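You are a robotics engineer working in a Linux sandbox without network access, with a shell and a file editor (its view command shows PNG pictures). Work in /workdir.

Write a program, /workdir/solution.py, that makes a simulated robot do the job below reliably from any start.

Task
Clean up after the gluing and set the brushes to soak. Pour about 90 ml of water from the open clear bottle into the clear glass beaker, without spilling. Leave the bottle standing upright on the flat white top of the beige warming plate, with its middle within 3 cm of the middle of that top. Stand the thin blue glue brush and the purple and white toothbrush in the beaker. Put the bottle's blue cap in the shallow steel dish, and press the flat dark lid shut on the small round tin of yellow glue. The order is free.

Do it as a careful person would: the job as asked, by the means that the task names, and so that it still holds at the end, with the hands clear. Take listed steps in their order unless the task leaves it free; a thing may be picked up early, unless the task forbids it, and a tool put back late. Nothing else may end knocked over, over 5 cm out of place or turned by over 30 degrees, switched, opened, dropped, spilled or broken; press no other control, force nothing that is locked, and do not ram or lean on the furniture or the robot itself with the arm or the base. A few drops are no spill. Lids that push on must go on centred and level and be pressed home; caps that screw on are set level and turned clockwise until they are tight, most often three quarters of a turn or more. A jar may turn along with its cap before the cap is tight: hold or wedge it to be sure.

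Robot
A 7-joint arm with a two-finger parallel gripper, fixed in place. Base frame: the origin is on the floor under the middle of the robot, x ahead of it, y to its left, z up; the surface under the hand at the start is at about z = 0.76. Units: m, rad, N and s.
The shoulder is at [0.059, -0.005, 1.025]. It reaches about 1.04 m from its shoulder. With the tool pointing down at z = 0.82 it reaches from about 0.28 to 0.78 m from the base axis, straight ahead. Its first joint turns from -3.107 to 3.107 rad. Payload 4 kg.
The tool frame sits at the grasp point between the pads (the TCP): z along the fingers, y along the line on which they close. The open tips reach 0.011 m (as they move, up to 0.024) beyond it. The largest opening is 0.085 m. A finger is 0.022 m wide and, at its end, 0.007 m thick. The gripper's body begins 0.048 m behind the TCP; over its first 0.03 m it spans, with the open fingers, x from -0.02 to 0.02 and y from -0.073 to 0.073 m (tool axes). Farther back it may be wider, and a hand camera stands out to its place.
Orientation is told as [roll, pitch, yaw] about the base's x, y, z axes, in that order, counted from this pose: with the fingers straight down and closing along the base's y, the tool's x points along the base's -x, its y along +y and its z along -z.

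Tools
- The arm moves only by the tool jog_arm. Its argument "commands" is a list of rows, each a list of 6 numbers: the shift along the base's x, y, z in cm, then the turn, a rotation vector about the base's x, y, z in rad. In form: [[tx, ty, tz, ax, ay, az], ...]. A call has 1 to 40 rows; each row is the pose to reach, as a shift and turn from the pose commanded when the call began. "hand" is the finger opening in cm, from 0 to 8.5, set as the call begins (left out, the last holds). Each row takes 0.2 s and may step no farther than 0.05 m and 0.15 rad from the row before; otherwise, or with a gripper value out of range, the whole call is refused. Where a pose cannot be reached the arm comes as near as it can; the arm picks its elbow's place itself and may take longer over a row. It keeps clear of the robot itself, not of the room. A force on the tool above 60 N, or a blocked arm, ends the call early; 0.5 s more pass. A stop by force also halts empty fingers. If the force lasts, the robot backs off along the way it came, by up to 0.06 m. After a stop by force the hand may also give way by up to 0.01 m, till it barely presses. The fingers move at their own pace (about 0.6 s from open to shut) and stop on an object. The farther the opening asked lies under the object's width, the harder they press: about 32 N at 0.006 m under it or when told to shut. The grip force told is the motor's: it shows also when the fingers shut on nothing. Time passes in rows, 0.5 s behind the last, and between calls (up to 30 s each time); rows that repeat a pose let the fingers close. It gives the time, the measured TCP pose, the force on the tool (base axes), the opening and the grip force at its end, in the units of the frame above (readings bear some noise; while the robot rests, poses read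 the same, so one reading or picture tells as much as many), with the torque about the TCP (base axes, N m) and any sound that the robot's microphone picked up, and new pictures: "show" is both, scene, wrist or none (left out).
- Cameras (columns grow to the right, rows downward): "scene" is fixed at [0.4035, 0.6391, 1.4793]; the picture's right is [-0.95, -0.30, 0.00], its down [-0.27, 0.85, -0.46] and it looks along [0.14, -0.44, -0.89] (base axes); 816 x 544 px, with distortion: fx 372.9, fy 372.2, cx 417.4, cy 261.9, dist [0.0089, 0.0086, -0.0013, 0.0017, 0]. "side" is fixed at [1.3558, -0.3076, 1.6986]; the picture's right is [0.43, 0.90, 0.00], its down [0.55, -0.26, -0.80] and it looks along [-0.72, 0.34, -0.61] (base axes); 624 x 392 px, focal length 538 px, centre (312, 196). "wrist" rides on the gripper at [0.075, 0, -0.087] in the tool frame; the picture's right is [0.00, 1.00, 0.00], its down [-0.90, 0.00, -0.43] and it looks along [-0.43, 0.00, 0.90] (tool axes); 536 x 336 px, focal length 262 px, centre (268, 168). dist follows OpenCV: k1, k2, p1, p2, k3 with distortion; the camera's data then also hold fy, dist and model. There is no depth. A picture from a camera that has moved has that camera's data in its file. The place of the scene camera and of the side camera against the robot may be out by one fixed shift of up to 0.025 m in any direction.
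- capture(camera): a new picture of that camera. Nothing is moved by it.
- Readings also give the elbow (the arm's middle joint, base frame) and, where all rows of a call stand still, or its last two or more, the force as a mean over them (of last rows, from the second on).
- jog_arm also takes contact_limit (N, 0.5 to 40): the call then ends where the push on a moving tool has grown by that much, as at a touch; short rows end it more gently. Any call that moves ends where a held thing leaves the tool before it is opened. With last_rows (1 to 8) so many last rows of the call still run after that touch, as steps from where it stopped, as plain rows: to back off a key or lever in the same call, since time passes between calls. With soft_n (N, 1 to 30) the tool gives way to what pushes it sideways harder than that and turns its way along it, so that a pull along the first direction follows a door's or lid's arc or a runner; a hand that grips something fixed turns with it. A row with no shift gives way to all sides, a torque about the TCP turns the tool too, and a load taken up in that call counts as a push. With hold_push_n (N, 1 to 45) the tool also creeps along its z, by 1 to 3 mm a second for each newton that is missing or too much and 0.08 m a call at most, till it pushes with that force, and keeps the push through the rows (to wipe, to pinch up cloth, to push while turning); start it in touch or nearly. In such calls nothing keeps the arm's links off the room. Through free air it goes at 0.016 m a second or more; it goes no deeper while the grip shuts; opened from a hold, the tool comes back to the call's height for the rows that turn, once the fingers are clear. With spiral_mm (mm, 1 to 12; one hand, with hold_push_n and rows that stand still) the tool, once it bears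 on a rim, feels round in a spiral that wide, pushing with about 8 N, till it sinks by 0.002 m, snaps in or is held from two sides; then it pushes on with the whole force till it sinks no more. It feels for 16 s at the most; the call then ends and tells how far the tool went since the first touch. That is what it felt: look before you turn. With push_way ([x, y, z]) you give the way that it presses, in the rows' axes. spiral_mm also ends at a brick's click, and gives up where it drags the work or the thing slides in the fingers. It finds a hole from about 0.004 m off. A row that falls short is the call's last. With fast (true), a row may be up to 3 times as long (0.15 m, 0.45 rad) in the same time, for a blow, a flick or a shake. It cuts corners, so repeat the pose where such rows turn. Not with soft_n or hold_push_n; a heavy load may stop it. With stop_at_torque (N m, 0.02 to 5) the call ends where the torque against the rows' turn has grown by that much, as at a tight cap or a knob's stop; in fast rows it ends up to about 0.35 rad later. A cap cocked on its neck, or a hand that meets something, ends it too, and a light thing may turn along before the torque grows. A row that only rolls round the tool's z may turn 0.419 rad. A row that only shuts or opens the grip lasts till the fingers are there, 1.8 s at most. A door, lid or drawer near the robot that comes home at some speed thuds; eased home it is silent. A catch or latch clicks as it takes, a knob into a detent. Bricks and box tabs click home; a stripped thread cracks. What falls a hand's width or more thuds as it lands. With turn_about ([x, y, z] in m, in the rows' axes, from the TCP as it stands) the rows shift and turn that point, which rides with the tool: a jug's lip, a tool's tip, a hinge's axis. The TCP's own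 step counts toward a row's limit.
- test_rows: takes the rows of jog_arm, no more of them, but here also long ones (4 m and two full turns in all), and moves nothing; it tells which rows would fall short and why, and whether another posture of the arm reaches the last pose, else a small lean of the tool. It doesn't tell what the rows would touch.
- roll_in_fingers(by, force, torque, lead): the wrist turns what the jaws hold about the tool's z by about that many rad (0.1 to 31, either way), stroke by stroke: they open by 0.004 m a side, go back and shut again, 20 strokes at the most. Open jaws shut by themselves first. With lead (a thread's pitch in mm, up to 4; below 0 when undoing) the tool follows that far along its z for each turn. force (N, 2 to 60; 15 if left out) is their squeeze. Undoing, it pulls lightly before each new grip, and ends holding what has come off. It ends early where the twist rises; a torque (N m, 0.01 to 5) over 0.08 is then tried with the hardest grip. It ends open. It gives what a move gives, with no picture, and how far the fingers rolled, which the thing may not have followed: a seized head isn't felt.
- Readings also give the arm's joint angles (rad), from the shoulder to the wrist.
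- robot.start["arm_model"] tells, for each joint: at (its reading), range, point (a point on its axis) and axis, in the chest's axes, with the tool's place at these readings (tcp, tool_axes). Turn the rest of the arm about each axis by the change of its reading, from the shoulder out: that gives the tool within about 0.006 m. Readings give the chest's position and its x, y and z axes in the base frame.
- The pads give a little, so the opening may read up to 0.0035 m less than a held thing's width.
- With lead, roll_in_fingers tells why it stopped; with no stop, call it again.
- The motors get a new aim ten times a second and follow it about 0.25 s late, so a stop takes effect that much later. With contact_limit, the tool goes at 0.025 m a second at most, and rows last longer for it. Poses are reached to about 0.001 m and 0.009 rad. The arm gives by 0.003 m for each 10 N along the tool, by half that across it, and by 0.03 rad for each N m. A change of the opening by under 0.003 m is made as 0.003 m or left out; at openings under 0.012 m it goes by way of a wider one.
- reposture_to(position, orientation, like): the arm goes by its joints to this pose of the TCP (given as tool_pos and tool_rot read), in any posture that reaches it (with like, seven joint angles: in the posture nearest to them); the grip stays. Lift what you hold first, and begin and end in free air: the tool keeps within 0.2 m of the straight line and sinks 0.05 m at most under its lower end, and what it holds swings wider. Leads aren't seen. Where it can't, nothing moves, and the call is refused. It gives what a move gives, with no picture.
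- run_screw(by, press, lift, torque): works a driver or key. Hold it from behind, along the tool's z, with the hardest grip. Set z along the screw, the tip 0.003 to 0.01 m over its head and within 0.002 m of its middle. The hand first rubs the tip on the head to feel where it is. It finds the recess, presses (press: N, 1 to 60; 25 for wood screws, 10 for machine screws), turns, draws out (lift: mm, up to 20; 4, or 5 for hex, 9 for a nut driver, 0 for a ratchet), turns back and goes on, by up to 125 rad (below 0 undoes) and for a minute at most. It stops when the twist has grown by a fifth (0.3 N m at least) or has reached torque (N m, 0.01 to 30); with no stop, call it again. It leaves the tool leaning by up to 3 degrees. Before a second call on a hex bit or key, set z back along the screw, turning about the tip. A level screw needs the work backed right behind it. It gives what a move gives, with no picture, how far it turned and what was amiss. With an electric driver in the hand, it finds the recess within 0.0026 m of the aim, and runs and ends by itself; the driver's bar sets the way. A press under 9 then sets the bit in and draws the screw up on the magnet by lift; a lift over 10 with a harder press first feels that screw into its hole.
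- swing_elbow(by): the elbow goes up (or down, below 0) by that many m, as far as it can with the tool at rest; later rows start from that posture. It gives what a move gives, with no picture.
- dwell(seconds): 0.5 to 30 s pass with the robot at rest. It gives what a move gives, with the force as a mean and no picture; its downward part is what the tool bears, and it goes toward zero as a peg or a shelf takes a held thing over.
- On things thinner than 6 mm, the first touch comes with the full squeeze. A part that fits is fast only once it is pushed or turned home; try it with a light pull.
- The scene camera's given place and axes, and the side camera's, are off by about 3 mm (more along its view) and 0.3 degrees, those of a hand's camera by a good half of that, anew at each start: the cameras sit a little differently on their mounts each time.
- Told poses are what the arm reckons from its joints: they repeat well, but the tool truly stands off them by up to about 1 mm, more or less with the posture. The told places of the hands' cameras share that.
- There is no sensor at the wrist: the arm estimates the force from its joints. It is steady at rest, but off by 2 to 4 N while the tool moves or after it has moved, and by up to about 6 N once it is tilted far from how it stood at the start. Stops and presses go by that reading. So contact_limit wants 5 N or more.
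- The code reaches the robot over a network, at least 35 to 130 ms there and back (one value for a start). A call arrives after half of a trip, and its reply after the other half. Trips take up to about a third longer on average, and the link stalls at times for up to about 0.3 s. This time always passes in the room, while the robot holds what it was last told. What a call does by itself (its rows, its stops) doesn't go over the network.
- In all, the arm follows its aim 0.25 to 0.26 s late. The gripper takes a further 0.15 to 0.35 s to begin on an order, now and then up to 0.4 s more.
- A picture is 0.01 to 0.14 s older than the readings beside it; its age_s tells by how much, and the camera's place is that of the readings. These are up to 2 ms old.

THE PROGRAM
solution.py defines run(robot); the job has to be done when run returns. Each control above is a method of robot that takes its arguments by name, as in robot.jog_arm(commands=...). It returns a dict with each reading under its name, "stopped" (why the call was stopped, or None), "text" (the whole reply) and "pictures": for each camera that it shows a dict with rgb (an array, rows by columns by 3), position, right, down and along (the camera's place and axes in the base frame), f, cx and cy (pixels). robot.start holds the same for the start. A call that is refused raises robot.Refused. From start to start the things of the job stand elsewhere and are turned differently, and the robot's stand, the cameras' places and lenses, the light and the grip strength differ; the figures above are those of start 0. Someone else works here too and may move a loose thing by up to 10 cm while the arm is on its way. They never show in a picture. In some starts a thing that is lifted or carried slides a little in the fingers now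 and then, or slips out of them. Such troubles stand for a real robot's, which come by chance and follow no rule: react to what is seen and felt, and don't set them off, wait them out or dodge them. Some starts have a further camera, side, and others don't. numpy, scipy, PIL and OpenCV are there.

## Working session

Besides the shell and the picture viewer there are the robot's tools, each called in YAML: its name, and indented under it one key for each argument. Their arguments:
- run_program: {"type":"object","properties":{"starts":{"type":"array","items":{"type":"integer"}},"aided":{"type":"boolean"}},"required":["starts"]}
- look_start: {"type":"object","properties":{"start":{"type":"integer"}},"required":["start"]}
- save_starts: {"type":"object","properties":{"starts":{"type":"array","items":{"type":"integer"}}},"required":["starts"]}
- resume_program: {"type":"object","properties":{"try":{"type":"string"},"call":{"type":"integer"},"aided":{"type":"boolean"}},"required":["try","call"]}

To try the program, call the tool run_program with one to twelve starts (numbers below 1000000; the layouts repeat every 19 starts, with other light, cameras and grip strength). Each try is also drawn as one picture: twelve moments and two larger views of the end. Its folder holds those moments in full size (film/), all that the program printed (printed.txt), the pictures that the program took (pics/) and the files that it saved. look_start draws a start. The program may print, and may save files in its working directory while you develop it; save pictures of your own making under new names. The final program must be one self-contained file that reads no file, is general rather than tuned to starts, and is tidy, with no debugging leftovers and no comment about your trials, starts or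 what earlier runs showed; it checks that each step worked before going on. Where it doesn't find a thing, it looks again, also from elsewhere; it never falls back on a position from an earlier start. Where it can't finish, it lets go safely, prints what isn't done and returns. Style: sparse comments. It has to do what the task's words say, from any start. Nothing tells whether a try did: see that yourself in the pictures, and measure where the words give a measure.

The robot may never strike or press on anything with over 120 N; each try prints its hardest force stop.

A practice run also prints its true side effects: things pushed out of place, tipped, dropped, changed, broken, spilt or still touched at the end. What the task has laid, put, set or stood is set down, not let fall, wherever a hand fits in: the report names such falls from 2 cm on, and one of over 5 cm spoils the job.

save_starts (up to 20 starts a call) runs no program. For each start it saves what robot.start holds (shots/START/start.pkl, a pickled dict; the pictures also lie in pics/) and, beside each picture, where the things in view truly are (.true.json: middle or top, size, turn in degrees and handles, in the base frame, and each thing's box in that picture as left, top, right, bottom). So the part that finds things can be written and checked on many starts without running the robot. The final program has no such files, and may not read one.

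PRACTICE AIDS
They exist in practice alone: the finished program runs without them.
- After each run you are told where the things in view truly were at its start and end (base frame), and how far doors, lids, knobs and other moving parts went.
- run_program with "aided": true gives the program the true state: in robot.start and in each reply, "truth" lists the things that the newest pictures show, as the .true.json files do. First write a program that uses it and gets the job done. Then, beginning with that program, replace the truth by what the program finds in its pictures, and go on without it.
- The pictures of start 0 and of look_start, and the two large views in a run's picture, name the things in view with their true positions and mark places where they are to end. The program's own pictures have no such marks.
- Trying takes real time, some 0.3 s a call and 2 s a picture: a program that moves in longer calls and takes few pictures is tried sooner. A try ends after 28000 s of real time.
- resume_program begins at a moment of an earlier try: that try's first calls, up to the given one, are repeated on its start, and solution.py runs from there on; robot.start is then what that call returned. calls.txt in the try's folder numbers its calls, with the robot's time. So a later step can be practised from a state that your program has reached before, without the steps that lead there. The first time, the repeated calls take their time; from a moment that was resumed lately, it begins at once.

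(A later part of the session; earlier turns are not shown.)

View /workdir/v/s.jpg

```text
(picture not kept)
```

```bash
cd /workdir && cat src/g_hand.py src/i_run.py
```

```text
# ---------------------------------------------------------------- taking up and setting down

NODS = [0.0, 0.5]


def pinch(xy, head, lean, width, low):
    """The tool pose that puts the pads round a flat thing with their lowest corner at the height `low`."""
    tip = tip_reach(width)
    back = tip * np.sin(lean) - 0.011 * np.cos(lean) * np.clip(lean / 0.7, -1, 1)
    height = low + tip * np.cos(lean) + 0.011 * np.abs(np.sin(lean))
    return at_height((0, 0), height) + np.r_[xy, 0] - back[..., None] * heading(head), hand_frame(head, lean)


def width_of(name):
    return STICK[name].width if name in STICK else 2 * ROUND[name].radius


class Hand(Bench):
    def holds(self):
        return abs(self.gap - width_of(self.load)) < 0.006 and self.last["finger_force"] > 5

    def check_hold(self):
        if not self.holds():
            raise Failed(f"the {self.load} isn't in the fingers")

    def balls(self):
        return with_load(hand_balls(self.gap), self.load, self.held)

    def carrying(self, place):
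        """The tool pose that has the held thing at that place."""
        return compose(place, inverse(self.held))

    def carried(self):
        return compose(self.measured(), self.held)

    def refit(self, view):
        self.check_hold()
        fit = (fit_lid if self.load == "lid" else fit_bottle)(view, self.measured(), self.held)
        self.held, self.sighted = fit or self.held, bool(fit)

    def close_on(self, name, pose, opening=OPEN):
        if opening < OPEN:
            self.grip(opening)
        self.trail.append(self.pose)
        if not self.attempt(pose, step=0.005, contact_limit=9):
            self.stale.add(name)
            raise Failed(f"the hand met something on its way to the {name}")
        self.grip(0.0)
        place = self.place_of(name)
        if name in ROUND:
            place = place[0], about_z(bearing(pose[1][:, 0]))
        self.load, self.held = name, compose(inverse(self.measured()), place)
        self.held[0][1] = 0.0
        del self.room.cylinders[name]
        self.check_hold()

    def touch_down(self, pose):
        self.step_to(raised(pose, 0.014), step=0.02)
        self.check_hold()
        if self.attempt(raised(pose, -0.012), step=0.002, contact_limit=6):
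            raise Failed(f"there is nothing under the {self.load}")
        self.check_hold()

    def release(self, spot, room=0.016):
        name, self.load = self.load, None
        self.grip(self.gap + room)
        if spot:
            self.note(name, spot)

    def bringings(self, name, held, target, height, distance):
        """Legs for carrying a flat thing up to another, looking at that from the distance, and laying it on it."""
        xy, balls = self.spots[target].xy, with_load(hand_balls(width_of(name)), name, held)
        head, farther = grid(HEADS, [0.0, 0.035, 0.07])
        down = compose((at_height(xy, height), about_z(head)), inverse(held))
        view = sighting(down[1], at_height(xy, 0.02), (distance + farther)[:, None], up=0.28)
        return [Leg(self.overhead(view), balls, [name]), Leg(view, balls, [name]), Leg(raised(down, 0.05), balls, [name]),
                Leg(down, hand_balls(width_of(name) + 0.016), [name, target])], 4 * farther

    def fetch(self, name, low, target, height, distance):
        """Picks up a flat round thing and takes it near another. Returns the pose in which it rests on that."""
        width, leans = width_of(name), np.arange(0, 0.85, 0.1)
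        grips = inverse(pinch((0, 0), 0 * leans, leans, width, low))
        ease = [self.ease(*self.bringings(name, compose(take(grips, i), (TABLE * UP, np.eye(3))), target, height, distance))
                for i in range(len(leans))]
        head, lean = grid(HEADS, leans)

        def plan():
            xy, _, lift = self.spots[name]
            grasp = pinch(xy, head, lean, width, low + lift)
            hover = raised(grasp, 0.06)
            return [Leg(self.overhead(hover), hand_balls(OPEN)), Leg(hover, hand_balls(OPEN), [name]),
                    Leg(grasp, hand_balls(min(width + 0.022, OPEN)), [name])], 0.3 * lean - np.interp(lean, leans, ease)

        self.grip(OPEN)
        _, (grasp,) = self.approach(name, plan)
        self.close_on(name, grasp, width + 0.022)
        self.go(self.trail.pop(), step=0.015)
        self.check_hold()
        return self.approach(target, lambda: self.bringings(name, self.held, target, height, distance))[1][-1]

    def settings(self, place, nod=0.0):
        """Legs for setting the held thing down at these places and drawing the hand off it."""
        down, balls = self.carrying(place), self.balls()
        empty = hand_balls(min(self.gap + 0.016, OPEN))
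        hover, away = raised(down, 0.05), backed(down, 0.09) if self.load == "bottle" else raised(down, 0.05)
        return [Leg(self.overhead(nodded(hover, nod)), balls), Leg(hover, balls), Leg(down, empty), Leg(away, empty),
                Leg(self.overhead(nodded(away, nod)), empty)]

    def set_down(self, spot):
        name = self.load
        angles, nod = grid([spot.angle] if name in STICK else HEADS, NODS if name == "bottle" else [0.0])
        legs = self.settings(place_at(name, spot._replace(angle=angles)), nod)
        index, (_, hover, down, away, above) = self.set_out(legs, 0.3 * nod, steady=name == "bottle")
        self.step_to(hover, step=0.025)
        if name == "bottle":
            self.refit(self.look())
            down = self.carrying(place_at(name, spot._replace(angle=angles[index])))
        self.touch_down(down)
        self.release(spot)
        self.trail = [above]
        self.go(away, step=0.015)
        self.retreat()

    def put_back(self):
        """Sets what is held down where it came from, or else on a free place near there."""
        home, body = self.spots[self.load], body_balls(self.load)
        offsets = np.r_[np.zeros((1, 3)), circle(0.02, 0.0, 6), circle(0.045, 0.0, 8), circle(0.075, 0.0, 10)]
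        spots = [Spot(home.xy + offset[:2], home.angle) for offset in offsets]
        spots = [s for s in spots if self.room.clearance(placed(place_at(self.load, s), body[:, :3]), body[:, 3]) > 0]
        for spot in [home] * (self.load == "bottle" and home.lift > 0) + spots:
            with suppress(NoWay):
                return self.set_down(spot)
        raise NoWay(f"there is no place for the {self.load}")

    def let_go(self):
        """Lowers what is held till it rests on something, and takes the hand off it."""
        (place, frame), name = self.carried(), self.load
        spot = Spot(place[:2], bearing(frame[:, 0]))
        down = self.carrying(place_at(name, spot))
        self.attempt((self.pose[0], down[1]), step=0.02)
        self.attempt(raised(down, -0.005), step=0.005, contact_limit=6)
        self.release(spot)
        self.stale.add(name)
        self.attempt(backed(self.pose, 0.09), self.overhead(backed(self.pose, 0.09)), step=0.015)

    def recover(self):
        """Gets the hand out, and what it holds back on the bench."""
        for _ in range(3):
            try:
                if self.load and not self.holds():
                    self.spots[self.load] = Spot(self.carried()[0][:2])
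                    self.stale.add(self.load)
                    self.release(None, 0.03)
                self.retreat()
                return self.put_back() if self.load else None
            except Failed:
                self.trail = self.trail[:-1]
        self.trail = []
        if self.load:
            self.let_go()

    # ---- the whole

    def steps(self):
        """Each step with its check."""
        steps = {"pour the water": (self.pour, self.enough_poured),
                 "park the bottle": (self.park_bottle, self.bottle_parked),
                 "put the cap in the dish": (self.stow_cap, self.cap_stowed),
                 "shut the tin": (self.shut_tin, self.tin_shut)}
        for name in STICK:
            steps[f"stand the {name} in the beaker"] = partial(self.soak, name), partial(self.soaking, name)
        return steps

    def tried(self, action, title):
        """False if the action fails or says so."""
        try:
            result = action()
            return result is None or bool(result)
        except (Failed, ValueError, self.robot.Refused) as trouble:
            print(f"{title}: {trouble}")
            self.recover()
            if isinstance(trouble, NoWay):
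                self.room.leeway = min(self.room.leeway + 0.003, 0.006)
            return False

    def work(self):
        """Goes through the steps till all are found done in one round. Returns those that are not."""
        for tries in (3, 2, 1, 0):
            undone = []
            for title, (action, check) in self.steps().items():
                self.room.leeway = 0.0
                if not self.tried(check, title):
                    undone.append(title)
                    waits = title.startswith("stand") and tries > 1 and not self.enough_poured()
                    for _ in range(0 if waits else tries):
                        self.tried(action, title)
                        if self.tried(check, title):
                            break
            if not undone:
                break
        return undone


def run(robot):
    job = Job(robot)
    undone = job.work() if job.tried(job.survey, "look round") else list(job.steps())
    print("Not done: " + "; ".join(undone) if undone else "The job is done.")
```

```bash
cd /workdir && cat src/f_bench.py
```

```text
# ---------------------------------------------------------------- knowing the bench

Spot = namedtuple("Spot", "xy angle lift", defaults=[0.0, 0.0])
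BENCH = (0.12, -0.75), (1.02, 0.8)
HEADS = np.arange(24) * np.pi / 12
OPEN = 0.085
RISES = [0.0, 0.05, 0.11]


def cell_for(name):
    return 0.003 if name in STICK else 0.0015


def body_balls(name):
    """Balls that cover a thing, in its own frame."""
    if name in STICK:
        return np.array([(x, 0, 0, 0.007) for x in np.arange(0.005, STICK[name].length, 0.012)])
    radius, height = ROUND[name][:2]
    if name != "bottle":
        return np.c_[circle(radius - height / 2, height / 2, 10), np.full(10, height / 2)]
    walls = np.concatenate([circle(radius - 0.012, h, 8) for h in (0.012, 0.045, 0.08)])
    return np.r_[np.c_[walls, np.full(24, 0.012)], [[0, 0, 0.12, 0.02]]]


def with_load(balls, name, held):
    body = body_balls(name)
    return np.r_[balls, np.c_[placed(held, body[:, :3]), body[:, 3]]]


def place_at(name, spot):
    return at_height(spot.xy, spot.lift + (0.006 if name in STICK else 0.0)), about_z(spot.angle)


class Bench(Arm):
    """Keeps track of where the things are."""

    def __init__(self, robot):
        super().__init__(robot)
        self.spots, self.stale, self.trail, self.ground = {}, set(), [], []
        self.load = self.held = self.plate = self.view = None
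        self.mount, self.sighted = np.zeros(3), False

    def look(self):
        return View(self.robot.capture(camera="wrist")["pictures"]["wrist"], self.measured(), self.gap, self.mount)

    def look_past_load(self):
        self.view = self.look()
        return self.view.without(placed(self.pose, self.load_corners())) if self.load else self.view

    def load_corners(self):
        balls = with_load(np.zeros((0, 4)), self.load, self.held)
        return (balls[:, None, :3] + 1.1 * balls[:, None, 3:] * np.r_[np.eye(3), -np.eye(3)]).reshape(-1, 3)

    def place_of(self, name):
        return place_at(name, self.spots[name])

    def note(self, name, spot):
        self.spots[name] = spot
        self.stale.discard(name)
        if name in STICK:
            steps = np.linspace(0.005, STICK[name].length - 0.005, 14)
            parts = [(spot.xy + s * heading(spot.angle)[:2], 0.008, 0.016) for s in steps]
        elif name == "bottle":
            parts = [(spot.xy, 0.036, 0.1), (spot.xy, 0.021, 0.137)]
        elif name == "dispenser":
            corners = spot.xy + 0.028 * heading(spot.angle + np.arange(1, 8, 2) * np.pi / 4)[:, :2]
            parts = [(spot.xy, 0.03, 0.076), (spot.xy, 0.025, 0.093)] + [(xy, 0.011, 0.076) for xy in corners]
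        else:
            parts = [(spot.xy, *ROUND[name][:2])]
        self.room.cylinders[name] = [(xy, radius, top + spot.lift) for xy, radius, top in parts]
        if name != "bottle":
            self.ground += [xy + circle(radius, 0.0, 8)[:, :2] for xy, radius, _ in parts]

    def known(self, name):
        return name in self.spots and name not in self.stale

    def lying(self, name):
        """True if the thing is known to be on the bench itself."""
        return self.known(name) and not self.spots[name].lift

    def best_round(self, name, views, patch, lift):
        """Place and score of a round thing: clear of the others but not far off, and rather where it was before."""
        kind, places = ROUND[name], patch.places()
        others = [other for other in ROUND if other not in (name, self.load) and not lift
                  and (self.lying(other) or other == "bottle" and self.known(other))]
        score = plain = round_score(views, patch, kind, lift)
        if others and len(views) < 3:
            for other in others:
                radius, height = ROUND[other][:2]
                outline = placed(self.place_of(other), np.r_[circle(radius, 0.0), circle(radius, height)])
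                views = [view.without(outline) for view in views]
            score = round_score(views, patch, kind, lift)
        if others:
            apart = np.min([norm(places - self.spots[other].xy) - ROUND[other].radius for other in others], 0)
            score = score * (apart > 0.6 * kind.radius) * np.interp(apart, [0.3, 0.5], [1.0, 0.7])
        near = patch.peak(plain * (norm(places - self.spots[name].xy) < 0.012)) if name in self.spots else (None, -1)
        return near if near[1] > 0.65 * score.max() else patch.peak(score)

    def detect(self, name, views, patch, margin=0.0, lift=0.0):
        """Notes the thing if the views show it in the patch."""
        if name in STICK:
            score, xy, angle = find_stick(views, patch, STICK[name], self.spots.get(name, Spot(None)).angle)
            least = 0.28
        else:
            (xy, score), angle, least = self.best_round(name, views, patch, lift), 0.0, ROUND[name].least
        if score > least + margin:
            self.note(name, Spot(xy, angle, lift))
        else:
            self.stale.add(name)
        return score > least + margin

    def confirm(self, name):
        """Takes one look at the place where the thing should be, and around it."""
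        xy, angle, lift = self.spots[name]
        views = [self.look_past_load()]
        if name in STICK:
            return self.detect(name, views, Patch.around(xy + STICK[name].handle / 2 * heading(angle)[:2], 0.17, 0.002), 0.05)
        return self.detect(name, views, Patch.around(xy, ROUND[name].radius + 0.13, 0.001), 0.05, lift)

    def scan_poses(self, turned=0.0):
        arcs = [(0.41, 0.15, np.linspace(1.27, -1.13, 7)), (0.53, CAMERA_TILT, np.linspace(-0.87, 1.5, 8)),
                (0.7, CAMERA_TILT, np.linspace(0.8, -0.5, 5))]
        for distance, lean, heads in arcs:
            for head in heads + turned:
                frame = hand_frame(head, lean)
                yield at_height(self.kin.shoulder, 0.43) + distance * heading(head) - frame @ CAMERA_AT, frame

    def scan(self, poses):
        if self.load == "bottle":
            raise Failed("the bottle has to be set down for a look round")
        views = []
        for pose in poses:
            if self.reposture(pose, self.kin.posture(pose, np.zeros(1))[0]):
                views.append(self.look_past_load())
        if not views:
            raise Failed("the arm can't get a view of the bench")
        return views

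    def scan_near(self, xy):
        poses = list(self.scan_poses())
        return self.scan([poses[i] for i in sorted(np.argsort([norm(p[:2] - xy) for p, _ in poses])[:6])])

    def seek(self, name, views):
        """Notes the thing wherever it is on the bench. A stick is first sought near the other things: pens look alike."""
        areas, known = [BENCH], [spot.xy for spot in self.spots.values()]
        if name in STICK and known:
            areas.insert(0, np.clip([np.min(known, 0) - 0.3, np.max(known, 0) + 0.3], *BENCH))
        return any(self.detect(name, views, Patch(*area, cell_for(name))) for area in areas)

    def survey(self):
        views, names = [], [*ROUND, *STICK]
        for turned in (0.0, 0.17):
            views += self.scan(self.scan_poses(turned))
            self.mount = mount_error(views)
            views = [View(*view.shot, self.mount) for view in views]
            for name in names:
                if name not in self.spots:
                    self.seek(name, views)
            score, angle, xy = find_plate(views, Patch(*BENCH, 0.003))
            self.plate = xy if score > PLATE_LEAST else None
            if self.plate is not None and set(names) <= {"pot", "dispenser", *self.spots}:
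                break
        if "dispenser" in self.spots:
            self.note("dispenser", self.spots["dispenser"]._replace(angle=angle))
        loose = [part[:2] for parts in self.room.cylinders.values() for part in parts]
        patch = Patch(*BENCH, 0.0025)
        self.room.furnish(patch, fixtures(views, patch, loose, xy[0] - 0.15))

    def search(self, name):
        """Looks for a thing that isn't where it was: near by first, then all over the bench."""
        if name in self.spots:
            xy = self.spots[name].xy
            if self.detect(name, self.scan_near(xy), Patch.around(xy, 0.27, cell_for(name))):
                return
        if not self.seek(name, self.scan(self.scan_poses(0.08))):
            raise Failed(f"the {name} is nowhere to be seen")

    def need(self, *names):
        for name in names:
            if not self.known(name):
                self.search(name)

    def inspect(self, point):
        """Two views from above, a little to either side."""
        head, lean = grid(HEADS, [0.15, 0.3, CAMERA_TILT, 0.6])
        poses = [self.overhead(sighting(hand_frame(head, lean), point, 0.32, side, 0.15)) for side in (-0.2, 0.2)]
        away = norm(poses[0][0] + apply(poses[0][1], CAMERA_AT) - point - 0.3 * UP)
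        cost = 2 * away + 0.05 * np.abs(wrap(head - bearing(point)))
        _, (_, second) = self.set_out([Leg(pose, hand_balls(OPEN)) for pose in poses], cost)
        views = [self.look()]
        self.go(second)
        return views + [self.look()]

    def revisit(self, name, height):
        """Two views of a vessel, wherever it stands by now."""
        for _ in range(3):
            self.need(name)
            xy = self.spots[name].xy
            views = self.inspect(at_height(xy, height))
            if not self.detect(name, views, Patch.around(xy, 0.07, 0.0015)) or norm(self.spots[name].xy - xy) > 0.012:
                self.search(name)
            if norm(self.spots[name].xy - xy) < 0.012:
                return views
        raise Failed(f"the {name} doesn't stay where it was seen")

    def step_to(self, *poses, **options):
        self.trail += [self.pose, *poses[:-1]]
        self.go(*poses, **options)

    def retreat(self):
        while self.trail:
            self.go(self.trail[-1], step=0.025 if self.load == "bottle" else 0.035)
            self.trail.pop()

    def carry_low(self, legs, cost):
        """Sets out on a low way, over the free bench where it can, in place of the first leg. Goes up if there is none."""
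        scores = np.full(len(cost), IMPOSSIBLE)
        for index, _, _, score in self.ways(legs, cost):
            scores[index] = score
        swing = norm(turn_of(legs[1].pose[1] @ self.pose[1].T))
        index, ahead, aside, rise = grid(np.flatnonzero((scores > scores.max() - 0.3) & (swing < 3.0)), [0.0, 0.35],
                                         np.arange(-4, 5) * 0.045, RISES)
        wide, legs = legs[0].balls + [0, 0, 0, 0.01], [leg._replace(pose=take(leg.pose, index)) for leg in legs[1:]]
        across = (legs[0].pose[0] - self.pose[0]) * [1, 1, 0]
        second = self.pose[0] + across + aside[:, None] * heading(bearing(across) + np.pi / 2) + rise[:, None] * UP
        first = second - (1 - ahead[:, None]) * across
        cost = 4 * rise - scores[index]
        for a, b in (self.pose[0], first), (first, second), (second, legs[0].pose[0]):
            beneath = np.linspace(a, b, 12, axis=1)[:, :, None] * [1, 1, 0] + TABLE * UP
            low, tall = ((self.room.clearance(beneath + height * UP, 0.03) < 0).mean(1) for height in (0.01, 0.07))
            cost = cost + norm(b - a) * (0.7 + 2 * low + 6 * tall)
        detour = [Leg((first, self.pose[1]), wide), Leg((second, legs[0].pose[1]), wide)]
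        for choice, poses, _, _ in self.ways(detour + legs, cost, from_here=True):
            for pose in poses[:2]:
                self.step_to(pose, step=0.025)
            return index[choice], poses[1:]
        return self.retreat()

    def approach(self, name, plan, looks=1):
        """Moves the first legs of a plan, with a look at the thing after each. Returns the choice and the other legs."""
        blind = []
        for _ in range(4):
            self.need(name)
            planned, shift = self.place_of(name), (np.zeros(3), np.eye(3))
            legs, cost, *leads_on = plan()
            cost = cost + sum(norm(turn_of(legs[1].pose[1] @ frame.T)) < 0.4 for frame in blind)
            low = self.carry_low(legs, cost) if self.trail else None
            index, poses = low or self.set_out(legs, cost, *leads_on, steady=self.load == "bottle")
            for pose in poses[1:looks + 1]:
                self.step_to(compose(shift, pose))
                if not self.confirm(name):
                    blind.append(pose[1])
                    break
                seen = self.place_of(name)
                shift = compose(seen, inverse(planned))
                clear = min(self.room.hand_clearance(compose(shift, p), *leg[1:]) for p, leg in zip(poses[1:], legs[1:]))
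                if norm(seen[0] - planned[0]) > 0.012 or norm(turn_of(shift[1])) > 0.12 or clear < -0.002:
                    break
            else:
                return index, [compose(shift, pose) for pose in poses[looks + 1:]]
            self.retreat()
        self.stale.add(name)
        raise Failed(f"the {name} doesn't stay where it was seen")
```

```bash
cd /workdir && cat src/e_arm.py && cat t107.py | head -50
```

```text
# ---------------------------------------------------------------- moving

Leg = namedtuple("Leg", "pose balls skip", defaults=[()])
TRAVEL_HEIGHT = 0.31
IMPOSSIBLE = -9.0


class Arm:
    def __init__(self, robot):
        self.robot, self.last = robot, robot.start
        self.kin, self.room = Kinematics(robot.start), Room()
        self.room.cylinders["arm"] = [(self.kin.shoulder[:2], 0.06, self.kin.shoulder[2] - TABLE + 0.06)]
        self.pose, self.heard = self.measured(), ""

    def measured(self):
        frame = Rotation.from_euler("xyz", self.last["tool_rot"]).as_matrix() @ TOOL_DOWN
        return np.array(self.last["tool_pos"], float), frame

    @property
    def joints(self):
        return np.array(self.last["joint angles"], float)

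    @property
    def gap(self):
        return self.last["finger_gap"]

    def follow(self, poses, **options):
        """Returns False if the arm stopped or fell short."""
        for i in range(0, len(poses), 40):
            part = poses[i:i + 40]
            rows = [np.r_[100 * (p - self.pose[0]), turn_of(r @ self.pose[1].T)].tolist() for p, r in part]
            self.last = self.robot.jog_arm(commands=rows, **options)
            self.heard += self.last["text"].partition("heard:")[2].partition("\n")[0]
            if self.last["stopped"] or "out of reach" in self.last["text"]:
                self.pose = self.measured()
                return False
            self.pose = part[-1]
        return True

    def attempt(self, *poses, step=0.035, angle=0.1, **options):
        path = route([self.pose, *poses], step, angle)[1:]
        return self.follow(path + path[-1:], **options)

    def go(self, *poses, **options):
        if not self.attempt(*poses, **options):
            raise Failed("the arm was stopped on its way")
        real = self.measured()
        if norm(real[0] - self.pose[0]) > 0.0018 or norm(turn_of(real[1] @ self.pose[1].T)) > 0.015:
            self.pose = real

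    def grip(self, gap):
        self.follow([self.pose] * 6, hand=100 * float(np.clip(gap, 0, 0.085)))

    def reposture(self, pose, q):
        rot = Rotation.from_matrix(pose[1] @ TOOL_DOWN).as_euler("xyz")
        try:
            self.last = self.robot.reposture_to(position=pose[0].tolist(), orientation=rot.tolist(), like=q.tolist())
        except self.robot.Refused:
            return False
        self.pose = self.measured()
        if self.last["stopped"]:
            raise Failed("the arm was stopped on its way")
        arrived = norm(self.pose[0] - pose[0]) < 0.004
        if arrived:
            self.pose = pose
        return arrived

    def overhead(self, pose):
        """A pose high above this one, drawn in as far as the arm's reach needs."""
        place = pose[0] + np.maximum(TABLE + TRAVEL_HEIGHT - pose[0][..., 2:], 0) * UP
        wrist = place - self.kin.lengths[2] * pose[1][..., 2] - self.kin.shoulder
        most = np.sqrt(np.maximum((self.kin.lengths[:2].sum() - 0.04) ** 2 - wrist[..., 2] ** 2, 0))
        return place - np.maximum(norm(wrist[..., :2]) - most, 0)[..., None] * heading(bearing(wrist)), pose[1]

    def rehearse(self, q, path):
        """Follows the path in thought. Returns the least room left to the joints' limits and to the arm's links."""
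        slack, clear = np.full(len(q), 1.0), np.full(len(q), 1.0)
        for pose in path:
            before = q
            q, error, points = self.kin.track(q, pose, 2)
            lost = (error > 0.002) | (np.abs(q - before).max(1) > 0.5)
            slack = np.minimum(slack, np.where(lost, -1, self.kin.slack(q)))
            clear = np.minimum(clear, self.room.arm_clearance(points))
        return slack, clear

    def ways(self, legs, cost, from_here=False):
        """Candidates for which all legs can be moved, best first, each as (index, poses, first posture, score)."""
        if from_here:
            legs = [legs[0]._replace(pose=self.pose)] + legs
        clear = np.full(len(cost), 1.0)
        for before, leg in zip(legs, legs[1:]):
            alive = np.flatnonzero(clear > 0)
            for pose in line(take(before.pose, alive), take(leg.pose, alive), 0.02, 0.15) if len(alive) else ():
                clear[alive] = np.minimum(clear[alive], self.room.hand_clearance(pose, leg.balls, leg.skip))
        merit = np.interp(clear, [0.0, 0.007, 0.025], [0.0, 0.45, 0.75]) - cost
        free = np.array([i for i in np.argsort(-merit) if clear[i] > 0], int)
        for part in np.split(free, np.arange(300, len(free), 300)) if len(free) else ():
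            index, swivel = grid(part, [0.0] if from_here else [0.0, -0.35, 0.35, -0.7, 0.7])
            poses = [take(leg.pose, index) for leg in legs]
            q = np.tile(self.joints, (len(index), 1)) if from_here else self.kin.posture(poses[0], swivel)
            slack, links = self.rehearse(q, route(poses))
            score = merit[index] + np.minimum(slack, 0.4) + 6 * np.minimum(links, 0.04) - 0.08 * np.abs(swivel)
            good = np.array([i for i in np.argsort(-score) if slack[i] > 0.08 and links[i] > 0], int)
            for i in good[np.sort(np.unique(index[good], return_index=True)[1])][:30]:
                yield index[i], [take(pose, i) for pose in poses[from_here:]], q[i], score[i]

    def ease(self, legs, cost, leads_on=lambda index: True):
        return next((score for index, _, _, score in self.ways(legs, cost) if leads_on(index)), IMPOSSIBLE)

    def possible(self, *plan):
        return self.ease(*plan) > IMPOSSIBLE

    def set_out(self, legs, cost, leads_on=lambda index: True, steady=False):
        """Goes to the first leg of the best candidate, in a straight line if `steady`. Returns its index and its poses."""
        for index, poses, q, _ in self.ways(legs, cost, steady):
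            if not leads_on(index):
                continue
            if steady:
                self.go(poses[0], step=0.025)
                return index, poses
            if self.reposture(poses[0], q):
                slack, links = self.rehearse(self.joints[None], route(poses))
                if slack[0] > 0.04 and links[0] > -0.005:
                    return index, poses
        raise NoWay("the arm finds no free way")
exec(open('t52.py').read().split("if __name__")[0])
import time
def td(s,pose):
    s.step_to(raised(pose,.014),step=.02); s.attempt(pose,step=.002)
Dry.touch_down=td
follow=Dry.follow
def fo(s,poses,**o):
    if s.load: s.path+=[p for p,_ in route([s.pose]+list(poses),.005,1)]
    return follow(s,poses,**o)
Dry.follow=fo
rep=Dry.reposture
def rp(s,pose,q):
    if s.load: s.path+=[p for p,_ in route([s.pose,pose],.005,1)]
    return rep(s,pose,q)
Dry.reposture=rp
seen=set(); tot=np.zeros(6)
for f in ROOMS:
    n=int(f[6:-4])%19
    if n in seen: continue
    seen.add(n); j=room(f); j.note('bottle',Spot(j.plate,0,.074)); out=[]; row=[]
    for fn,tg in (j.stow_cap,'dish'),(j.shut_tin,'tin'):
        j.path=[]; t=time.time(); fn(); P=np.array(j.path); d=np.r_[0,norm(np.diff(P[:,:2],axis=0))]
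        low=j.room.clearance((P*[1,1,0]+[0,0,TABLE+.01])[:,None],.03,[tg,'cap' if tg=='dish' else 'lid'])<0
        tall=j.room.clearance((P*[1,1,0]+[0,0,TABLE+.07])[:,None],.025,[tg])<0
        row+=[d[low].sum(),d[tall].sum(),P[:,2].max()-TABLE]
        out.append(f"way {d.sum():.2f} over {d[low].sum():.2f} tall {d[tall].sum():.2f} top {P[:,2].max()-TABLE:.2f} {time.time()-t:.0f}s")
    tot+=row; print(n,' | '.join(out),flush=True)
print((tot/len(seen)).round(3))
```

```bash
cd /workdir && cat src/a_head.py && cat t100.py && sed -n 1,175p src/d_find.py
```

```text
"""Pour the rinse water, park the bottle, soak the brushes, put the cap away and shut the glue tin."""
import copy
from collections import namedtuple
from contextlib import suppress
from functools import partial

import cv2
import numpy as np
from scipy import ndimage, optimize
from scipy.spatial.transform import Rotation

TABLE = 0.76
UP = np.array([0.0, 0.0, 1.0])
TOOL_DOWN = np.diag([-1.0, 1.0, -1.0])
POLE = np.array([-0.035, 0.158])
CAMERA_AT = np.array([0.075, 0.0, -0.087])
CAMERA_TILT = 0.4456
CAMERA_AXES = np.array([[0.0, 1.0, 0.0], [-0.9024, 0.0, -0.431], [-0.431, 0.0, 0.9024]])


class Failed(Exception):
    """A step did not work."""


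class NoWay(Failed):
    """The arm can't get there without touching something."""


# ---------------------------------------------------------------- geometry

def turn(vector):
    vector = np.asarray(vector, float)
    return Rotation.from_rotvec(vector.reshape(-1, 3)).as_matrix().reshape(vector.shape[:-1] + (3, 3))


def turn_of(matrix):
    return Rotation.from_matrix(matrix.reshape(-1, 3, 3)).as_rotvec().reshape(matrix.shape[:-1])


def about_z(angle):
    return turn(np.multiply.outer(angle, UP))


def about_y(angle):
    return turn(np.multiply.outer(angle, [0.0, 1.0, 0.0]))


def heading(angle):
    return np.stack([np.cos(angle), np.sin(angle), np.zeros_like(angle, float)], -1)


def bearing(vector):
    return np.arctan2(vector[..., 1], vector[..., 0])


def wrap(angle):
    return (angle + np.pi) % (2 * np.pi) - np.pi


def norm(vector):
    return np.linalg.norm(vector, axis=-1)


def unit(vector):
    return vector / np.maximum(norm(vector), 1e-12)[..., None]


def apply(matrix, vector):
    return (matrix @ np.asarray(vector, float)[..., None])[..., 0]


def flipped(matrix):
    return np.swapaxes(matrix, -1, -2)


def at_height(xy, height):
    return np.array([xy[0], xy[1], TABLE]) + np.multiply.outer(height, UP)


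def hand_frame(head, lean):
    """Tool axes with the camera on the side of `head` and the fingers leaning that way."""
    return about_z(head) @ about_y(-np.asarray(lean, float)) @ np.diag([1.0, -1.0, -1.0])


def grid(*axes):
    return [a.ravel() for a in np.meshgrid(*axes, indexing="ij")]


def between(a, b, count):
    """Poses on the straight way from a to b, without a itself."""
    spin = turn_of(b[1] @ flipped(a[1]))
    return [(a[0] + (b[0] - a[0]) * s, turn(spin * s) @ a[1]) for s in np.arange(1, count + 1) / count]


def line(a, b, step=0.04, angle=0.12):
    spin = norm(turn_of(b[1] @ flipped(a[1])))
    return between(a, b, max(1, int(np.ceil(max(np.max(norm(b[0] - a[0])) / step, np.max(spin) / angle)))))


def route(poses, step=0.04, angle=0.12):
    return [poses[0]] + [p for a, b in zip(poses, poses[1:]) for p in line(a, b, step, angle)]


def raised(pose, by):
    return pose[0] + np.multiply.outer(by, UP), pose[1]


def backed(pose, by):
    return pose[0] - by * pose[1][..., 2], pose[1]


def nodded(pose, by):
    """The hand leans less by that angle."""
    return pose[0], pose[1] @ about_y(-np.asarray(by))


def spun(pose, by):
    return pose[0], pose[1] @ about_z(by)


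def compose(a, b):
    return a[0] + apply(a[1], b[0]), a[1] @ b[1]


def inverse(pose):
    return -apply(flipped(pose[1]), pose[0]), flipped(pose[1])


def take(pose, index):
    return pose[0][index] if pose[0].ndim > 1 else pose[0], pose[1][index] if pose[1].ndim > 2 else pose[1]


def sighting(frame, point, depth, right=0.0, up=0.0):
    """The tool pose from which the hand camera sees the point that far off its middle."""
    ray = np.stack(np.broadcast_arrays(right, -up, 1.0), -1) @ CAMERA_AXES
    return point - apply(frame, CAMERA_AT + depth * ray), frame
"""t100.py seed count: whole job, dry, on layouts recombined from the 19"""
exec(open('t52.py').read().split("if __name__")[0])
LAY=[layout(n) for n in range(19)]
Dry.check_seat=lambda s:None
def td(s,pose):
    s.step_to(raised(pose,.014),step=.02); s.attempt(pose,step=.002)
Dry.touch_down=td
def soak(s,name):
    keep={}
    rel=s.release
    def release(spot,*a):
        if spot is None: keep['c']=s.carried()
        rel(spot,*a)
    s.release=release
    try: Job.soak(s,name)
    finally: del s.release
    xy=s.spots['beaker'].xy; p,R=keep['c']; tip=p+STICK[name].length*R[:,0]; way=bearing(-R[:,0])
    axis=unit(at_height(xy,.097)+.029*heading(way)-tip); pts=tip+np.linspace(0,STICK[name].length,24)[:,None]*axis
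    s.standing[name]=pts-np.r_[xy,0]; s.room.cylinders[name]=[(q[:2],.008,q[2]-TABLE+.004) for q in pts[12::2]]
Dry.soak=soak
ORDER=['cap','lid','toothbrush','dish','beaker','bottle','tin','glue brush']
def made(seed):
    rng=np.random.default_rng(seed); f=ROOMS[rng.integers(len(ROOMS))]; j=room(f); j.ground=[]
    for k in ORDER[2:]: j.room.cylinders.pop(k,None)
    for k in ('pot','dispenser','cap','lid'):
        if k in j.spots: j.note(k,j.spots[k])
    for k in ORDER[2:]:
        ground=list(j.ground)
        for _ in range(300):
            pl,S=LAY[rng.integers(19)]; s=S[k]; jit=rng.normal(0,.008 if k=='toothbrush' else .02,2)
            if k in STICK:
                c=s.xy+STICK[k].length/2*heading(s.angle)[:2]-pl+j.plate+jit; a=rng.uniform(-np.pi,np.pi) if k=='glue brush' else s.angle+rng.normal(0,.15)
                s=Spot(c-STICK[k].length/2*heading(a)[:2],a)
            else: s=Spot(s.xy-pl+j.plate+jit)
            j.ground=list(ground); j.note(k,s)
            c=np.array([[*xy,TABLE+.008] for xy,r,_ in j.room.cylinders[k]]); r=np.array([r for _,r,_ in j.room.cylinders[k]])
            if min(j.room.clearance(c[i:i+1],r[i],[k]) for i in range(len(c)))>.008 and (c[:,0]-r).min()>j.plate[0]-.322 and .29<norm(c[:,:2].mean(0))<.89: break
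    return f,j
def whole(seed,which='wpclgt'):
    f,j=made(seed); out=[]; t=time.time()
    where=' '.join(f"{k[:4]}{(j.spots[k].xy-j.plate).round(3).tolist()}" for k in ORDER[2:])
    steps=dict(w=(j.pour,()),p=(j.park_bottle,()),c=(j.stow_cap,()),l=(j.shut_tin,()),g=(j.soak,('glue brush',)),t=(j.soak,('toothbrush',)))
    todo=list(which)
    for rnd in range(2):
        left=[]
        for c in todo:
            if c in 'gt' and 'w' in left and rnd==0: left.append(c); continue
            fn,a=steps[c]
            for lee in (0,.003,.006):
                j.log=[]; j.room.leeway=lee
                try: fn(*a); out.append(f"{c}{'+'*int(lee/.003)}{min(x[1] for x in j.log)-int(lee*1000)}"); break
                except Failed as e:
                    n=len(j.log); err=e
                    try: j.recover()
                    except Exception as x: out.append(f'RECOVER {x!r}')
                    j.stale.clear()
            else: out.append(f'{c}:fail@{n}({str(err)[:14]})'); left.append(c)
        if 'w' in todo and 'w' not in left and rnd: 
            try: j.park_bottle()
            except Failed: left.append('p')
        todo=left
    return f"{seed} {'FAIL '+''.join(todo) if todo else 'ok'} L{int(f[6:-4])%19} {' '.join(out)} {time.time()-t:.0f}s"+(' '+where if 'fail' in ''.join(out) else '')
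if __name__=='__main__':
    import time
    seeds=range(int(sys.argv[1]),int(sys.argv[2])) if sys.argv[1]!='s' else map(int,sys.argv[2:])
    for n in seeds: print(whole(n),flush=True)


# ---------------------------------------------------------------- finding things

def ramp(value, low, high):
    return np.clip((value - low) / (high - low), 0, 1)


def blue(r, g, b):
    return ramp((b - g) / (b + 30), 0.08, 0.24) * ramp(g - r, -5, 5)


def purple(r, g, b):
    return ramp((np.minimum(r, b) - g) / (b + 30), 0.05, 0.18) * ramp(b - r, -10, 10)


def yellow(r, g, b):
    return ramp((g - b) / (g + 30), 0.12, 0.26)


def dull(r, g, b):
    return ramp((np.maximum(r, b) - np.minimum(r, b)) / (g + 30), 0.26, 0.16) * ramp(g, 200, 140)


def pale(r, g, b):
    return ramp(np.minimum(r, b), 90, 150)


def lettered(r, g, b):
    """Thin strokes that are yellower and lighter than their ground."""
    strokes = cv2.morphologyEx((r + g) / 2 - b, cv2.MORPH_TOPHAT, np.ones((9, 9)))
    return ramp(strokes, 12, 35) * ramp(g - cv2.GaussianBlur(g, (0, 0), 4.0), 0, 12)


Round = namedtuple("Round", "radius height rings colour least")
Stick = namedtuple("Stick", "length handle width colour")

# Rings are (radius, height, weight). Lengths of a stick count from the end of its handle.
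ROUND = {
    "pot": Round(0.041, 0.098, [(0.0395, 0.095, 0.6), (0.0405, 0.005, 0.4)], None, 0.42),
    "dispenser": Round(0.03, 0.093, [(0.0235, 0.089, 1.0)], None, 0.5),
    "cap": Round(0.0235, 0.026, [(0.0235, 0.026, 1.0)], blue, 0.35),
    "tin": Round(0.03, 0.02, [(0.028, 0.018, 1.0)], yellow, 0.35),
    "lid": Round(0.0315, 0.008, [(0.0318, 0.0065, 1.0)], dull, 0.4),
    "dish": Round(0.051, 0.028, [(0.0505, 0.026, 0.5), (0.042, 0.008, 0.5)], None, 0.35),
    "bottle": Round(0.035, 0.136, [(0.0155, 0.136, 0.3), (0.0184, 0.136, 0.3), (0.034, 0.088, 0.25), (0.0175, 0.112, 0.15)],
                    None, 0.3),
    "beaker": Round(0.037, 0.095, [(0.0335, 0.094, 0.75), (0.033, 0.001, 0.25)], None, 0.22),
}
STICK = {"glue brush": Stick(0.138, 0.1, 0.011, blue), "toothbrush": Stick(0.181, 0.104, 0.013, purple)}
MOUTH = (0.0155, 0.0184)
PLATE_HALF, PLATE_HEIGHT, PLATE_LEAST = np.array([0.1, 0.055]), 0.074, 0.3


def colour_map(views, patch, colour, height):
    """How much of the colour the views agree on at each cell of a level plane."""
    total, count = np.zeros(patch.shape, np.float32), np.zeros(patch.shape, np.float32)
    for view in views:
        total += view.flat(colour(*np.moveaxis(view.rgb, -1, 0)) * view.free, patch, height)
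        count += view.flat(view.free, patch, height)
    return total / np.maximum(count, 0.5)


def round_score(views, patch, kind, lift=0.0):
    score = 0
    for radius, height, weight in kind.rings:
        total, count = ring_votes(views, patch, radius, height + lift)
        score = score + weight * total / np.maximum(count + min(0.15 * (len(views) - 1), 0.7), 0.75)
    if kind.colour:
        disc = np.ones((int(1.2 * kind.radius / patch.cell),) * 2, np.float32)
        score = score * ramp(spread(colour_map(views, patch, kind.colour, kind.height + lift), disc / disc.size), -0.1, 0.5)
    return score


def turned_axes(cell, angle, half):
    size = int(np.hypot(*half) / cell) + 2
    x, y = np.mgrid[-size:size + 1, -size:size + 1] * cell
    return x * np.cos(angle) + y * np.sin(angle), y * np.cos(angle) - x * np.sin(angle)


def side_kernels(cell, angle, half, band):
    """For each side of a turned rectangle, the mean just inside it less the mean just outside."""
    u, v = turned_axes(cell, angle, half + band)
    for out, along, (a, b) in (u, v, half), (-u, v, half), (v, u, half[::-1]), (-v, u, half[::-1]):
        kernel = (a - out) * np.exp(-((a - out) / band) ** 2) * (np.abs(along) < b - band)
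        yield np.float32(2 * kernel / np.abs(kernel).sum())


def bar_kernel(cell, angle, inner, outer):
    """Mean over a turned rectangle, and over the frame between it and a larger one."""
    u, v = np.abs(turned_axes(cell, angle, outer))
    core, whole = (ramp(a - u, -cell / 2, cell / 2) * ramp(b - v, -cell / 2, cell / 2) for a, b in (inner, outer))
    return (core / core.sum()).astype(np.float32), ((whole - core) / (whole - core).sum()).astype(np.float32)


def best_bar(patch, inside, around, inner, outer, angles):
    found = []
    for angle in angles:
        core, frame = bar_kernel(patch.cell, angle, inner, outer)
        xy, score = patch.peak(spread(inside, core) + spread(around, frame))
        found.append((score, angle, xy))
    return max(found, key=lambda f: f[0])


def find_bar(patch, maps, inner, outer):
    """Score, angle and middle of a rectangle: first roughly, then on a finer grid."""
    _, angle, xy = best_bar(patch, *maps(patch), inner, outer, np.arange(0, np.pi, 0.09))
    near = Patch.around(xy, outer[0] + 0.02, patch.cell / 2)
    return best_bar(near, *maps(near), inner, outer, angle + np.arange(-0.07, 0.071, 0.01))


def find_stick(views, patch, kind, before=0.0):
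    """Score, end of the handle and the bearing from there to the bristles (as `before` if the ends aren't in view)."""
    def maps(where):
        share = colour_map(views, where, kind.colour, 0.008)
        bridge = cv2.getStructuringElement(cv2.MORPH_ELLIPSE, (int(0.005 / where.cell) * 2 + 1,) * 2)
        return cv2.morphologyEx(share, cv2.MORPH_CLOSE, bridge), -share

    inner = np.array([kind.handle, kind.width]) / 2
    score, angle, xy = find_bar(patch, maps, inner, inner + [0.01, 0.006])

    def neck_contrast(way):
        along, across = np.meshgrid(inner[0] + np.arange(0.004, 0.036, 0.002), [0, -0.012, 0.012])
        points = at_height(xy, 0.008) + along[..., None] * heading(way) + across[..., None] * heading(way + np.pi / 2)
        colours = [v.at(v.rgb, points) for v in views if v.at(v.free, points).min() > 0.5]
        return np.median([np.minimum(norm(c[0] - c[1]), norm(c[0] - c[2])).mean() for c in colours]) if colours else np.nan

    ends = np.array([neck_contrast(angle), neck_contrast(angle + np.pi)])
    angle += np.pi * (np.cos(angle - before) < 0 if np.isnan(ends).any() else np.argmax(ends))
    return score, xy - inner[0] * heading(angle)[:2], angle


def find_rolled(views, patch, kind):
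    """Score, bearing of the axis and middle of a round thing that lies on its side."""
    def maps(where):
        share = colour_map(views, where, kind.colour, 1.4 * kind.radius) ** 2
        return share, -share

    inner = np.array([kind.height / 2, kind.radius])
    return find_bar(patch, maps, inner, inner + 0.008)


def find_lid(views, patch):
    """Score and middle of the dull disc with yellow print, at any height and slope."""
    disc, found = np.ones((int(0.036 / patch.cell),) * 2, np.float32), []
    for height in np.arange(0.008, 0.05, 0.008):
        total, count = ring_votes(views, patch, 0.029, height)
        ink, ground = (spread(colour_map(views, patch, colour, height), disc / disc.size) for colour in (lettered, dull))
        xy, score = patch.peak(total / (count + 0.7) * ramp(ink, 0.03, 0.13) * ramp(ground, 0.55, 0.72))
        found.append((score, at_height(xy, height)))
    return max(found, key=lambda f: f[0])


def find_standing(views, xy, kind):
    """Score and points along a stick that stands in the beaker at `xy` and leans on its rim."""
    way, aside, back = grid(np.arange(72) * np.pi / 36, np.linspace(-0.024, 0.024, 7), np.linspace(-0.026, 0.028, 10))
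    inside = np.hypot(aside, back) < 0.03
    tip = (at_height(xy, 0.005) + aside[:, None] * heading(way + np.pi / 2) - back[:, None] * heading(way))[inside]
    axis = unit(at_height(xy, 0.097) + 0.029 * heading(way[inside]) - tip)
    points = tip[:, None] + np.linspace(0, kind.length, 24)[:, None] * axis[:, None]
    handle = points[:, int(24 * (1 - kind.handle / kind.length)) + 1:]
    total = 0
    for view in views:
        share = cv2.morphologyEx(kind.colour(*np.moveaxis(view.rgb, -1, 0)), cv2.MORPH_CLOSE, np.ones((7, 7)))
        total = total + view.at(cv2.GaussianBlur(share, (0, 0), 2.0), handle).mean(1)
    return total.max() / len(views), points[np.argmax(total)]


def find_plate(views, patch):
    """Score, bearing and middle of the pale rectangle that has a darker and warmer frame all round."""
    top, light, cold = (colour_map(views, patch, colour, PLATE_HEIGHT) for colour in
                        (pale, lambda r, g, b: np.log(b + 30), lambda r, g, b: np.log((b + 30) / (g + 30))))
    found = []
    for angle in np.arange(48) * np.pi / 48:
        sides = list(side_kernels(patch.cell, angle, PLATE_HALF, 0.006))
```

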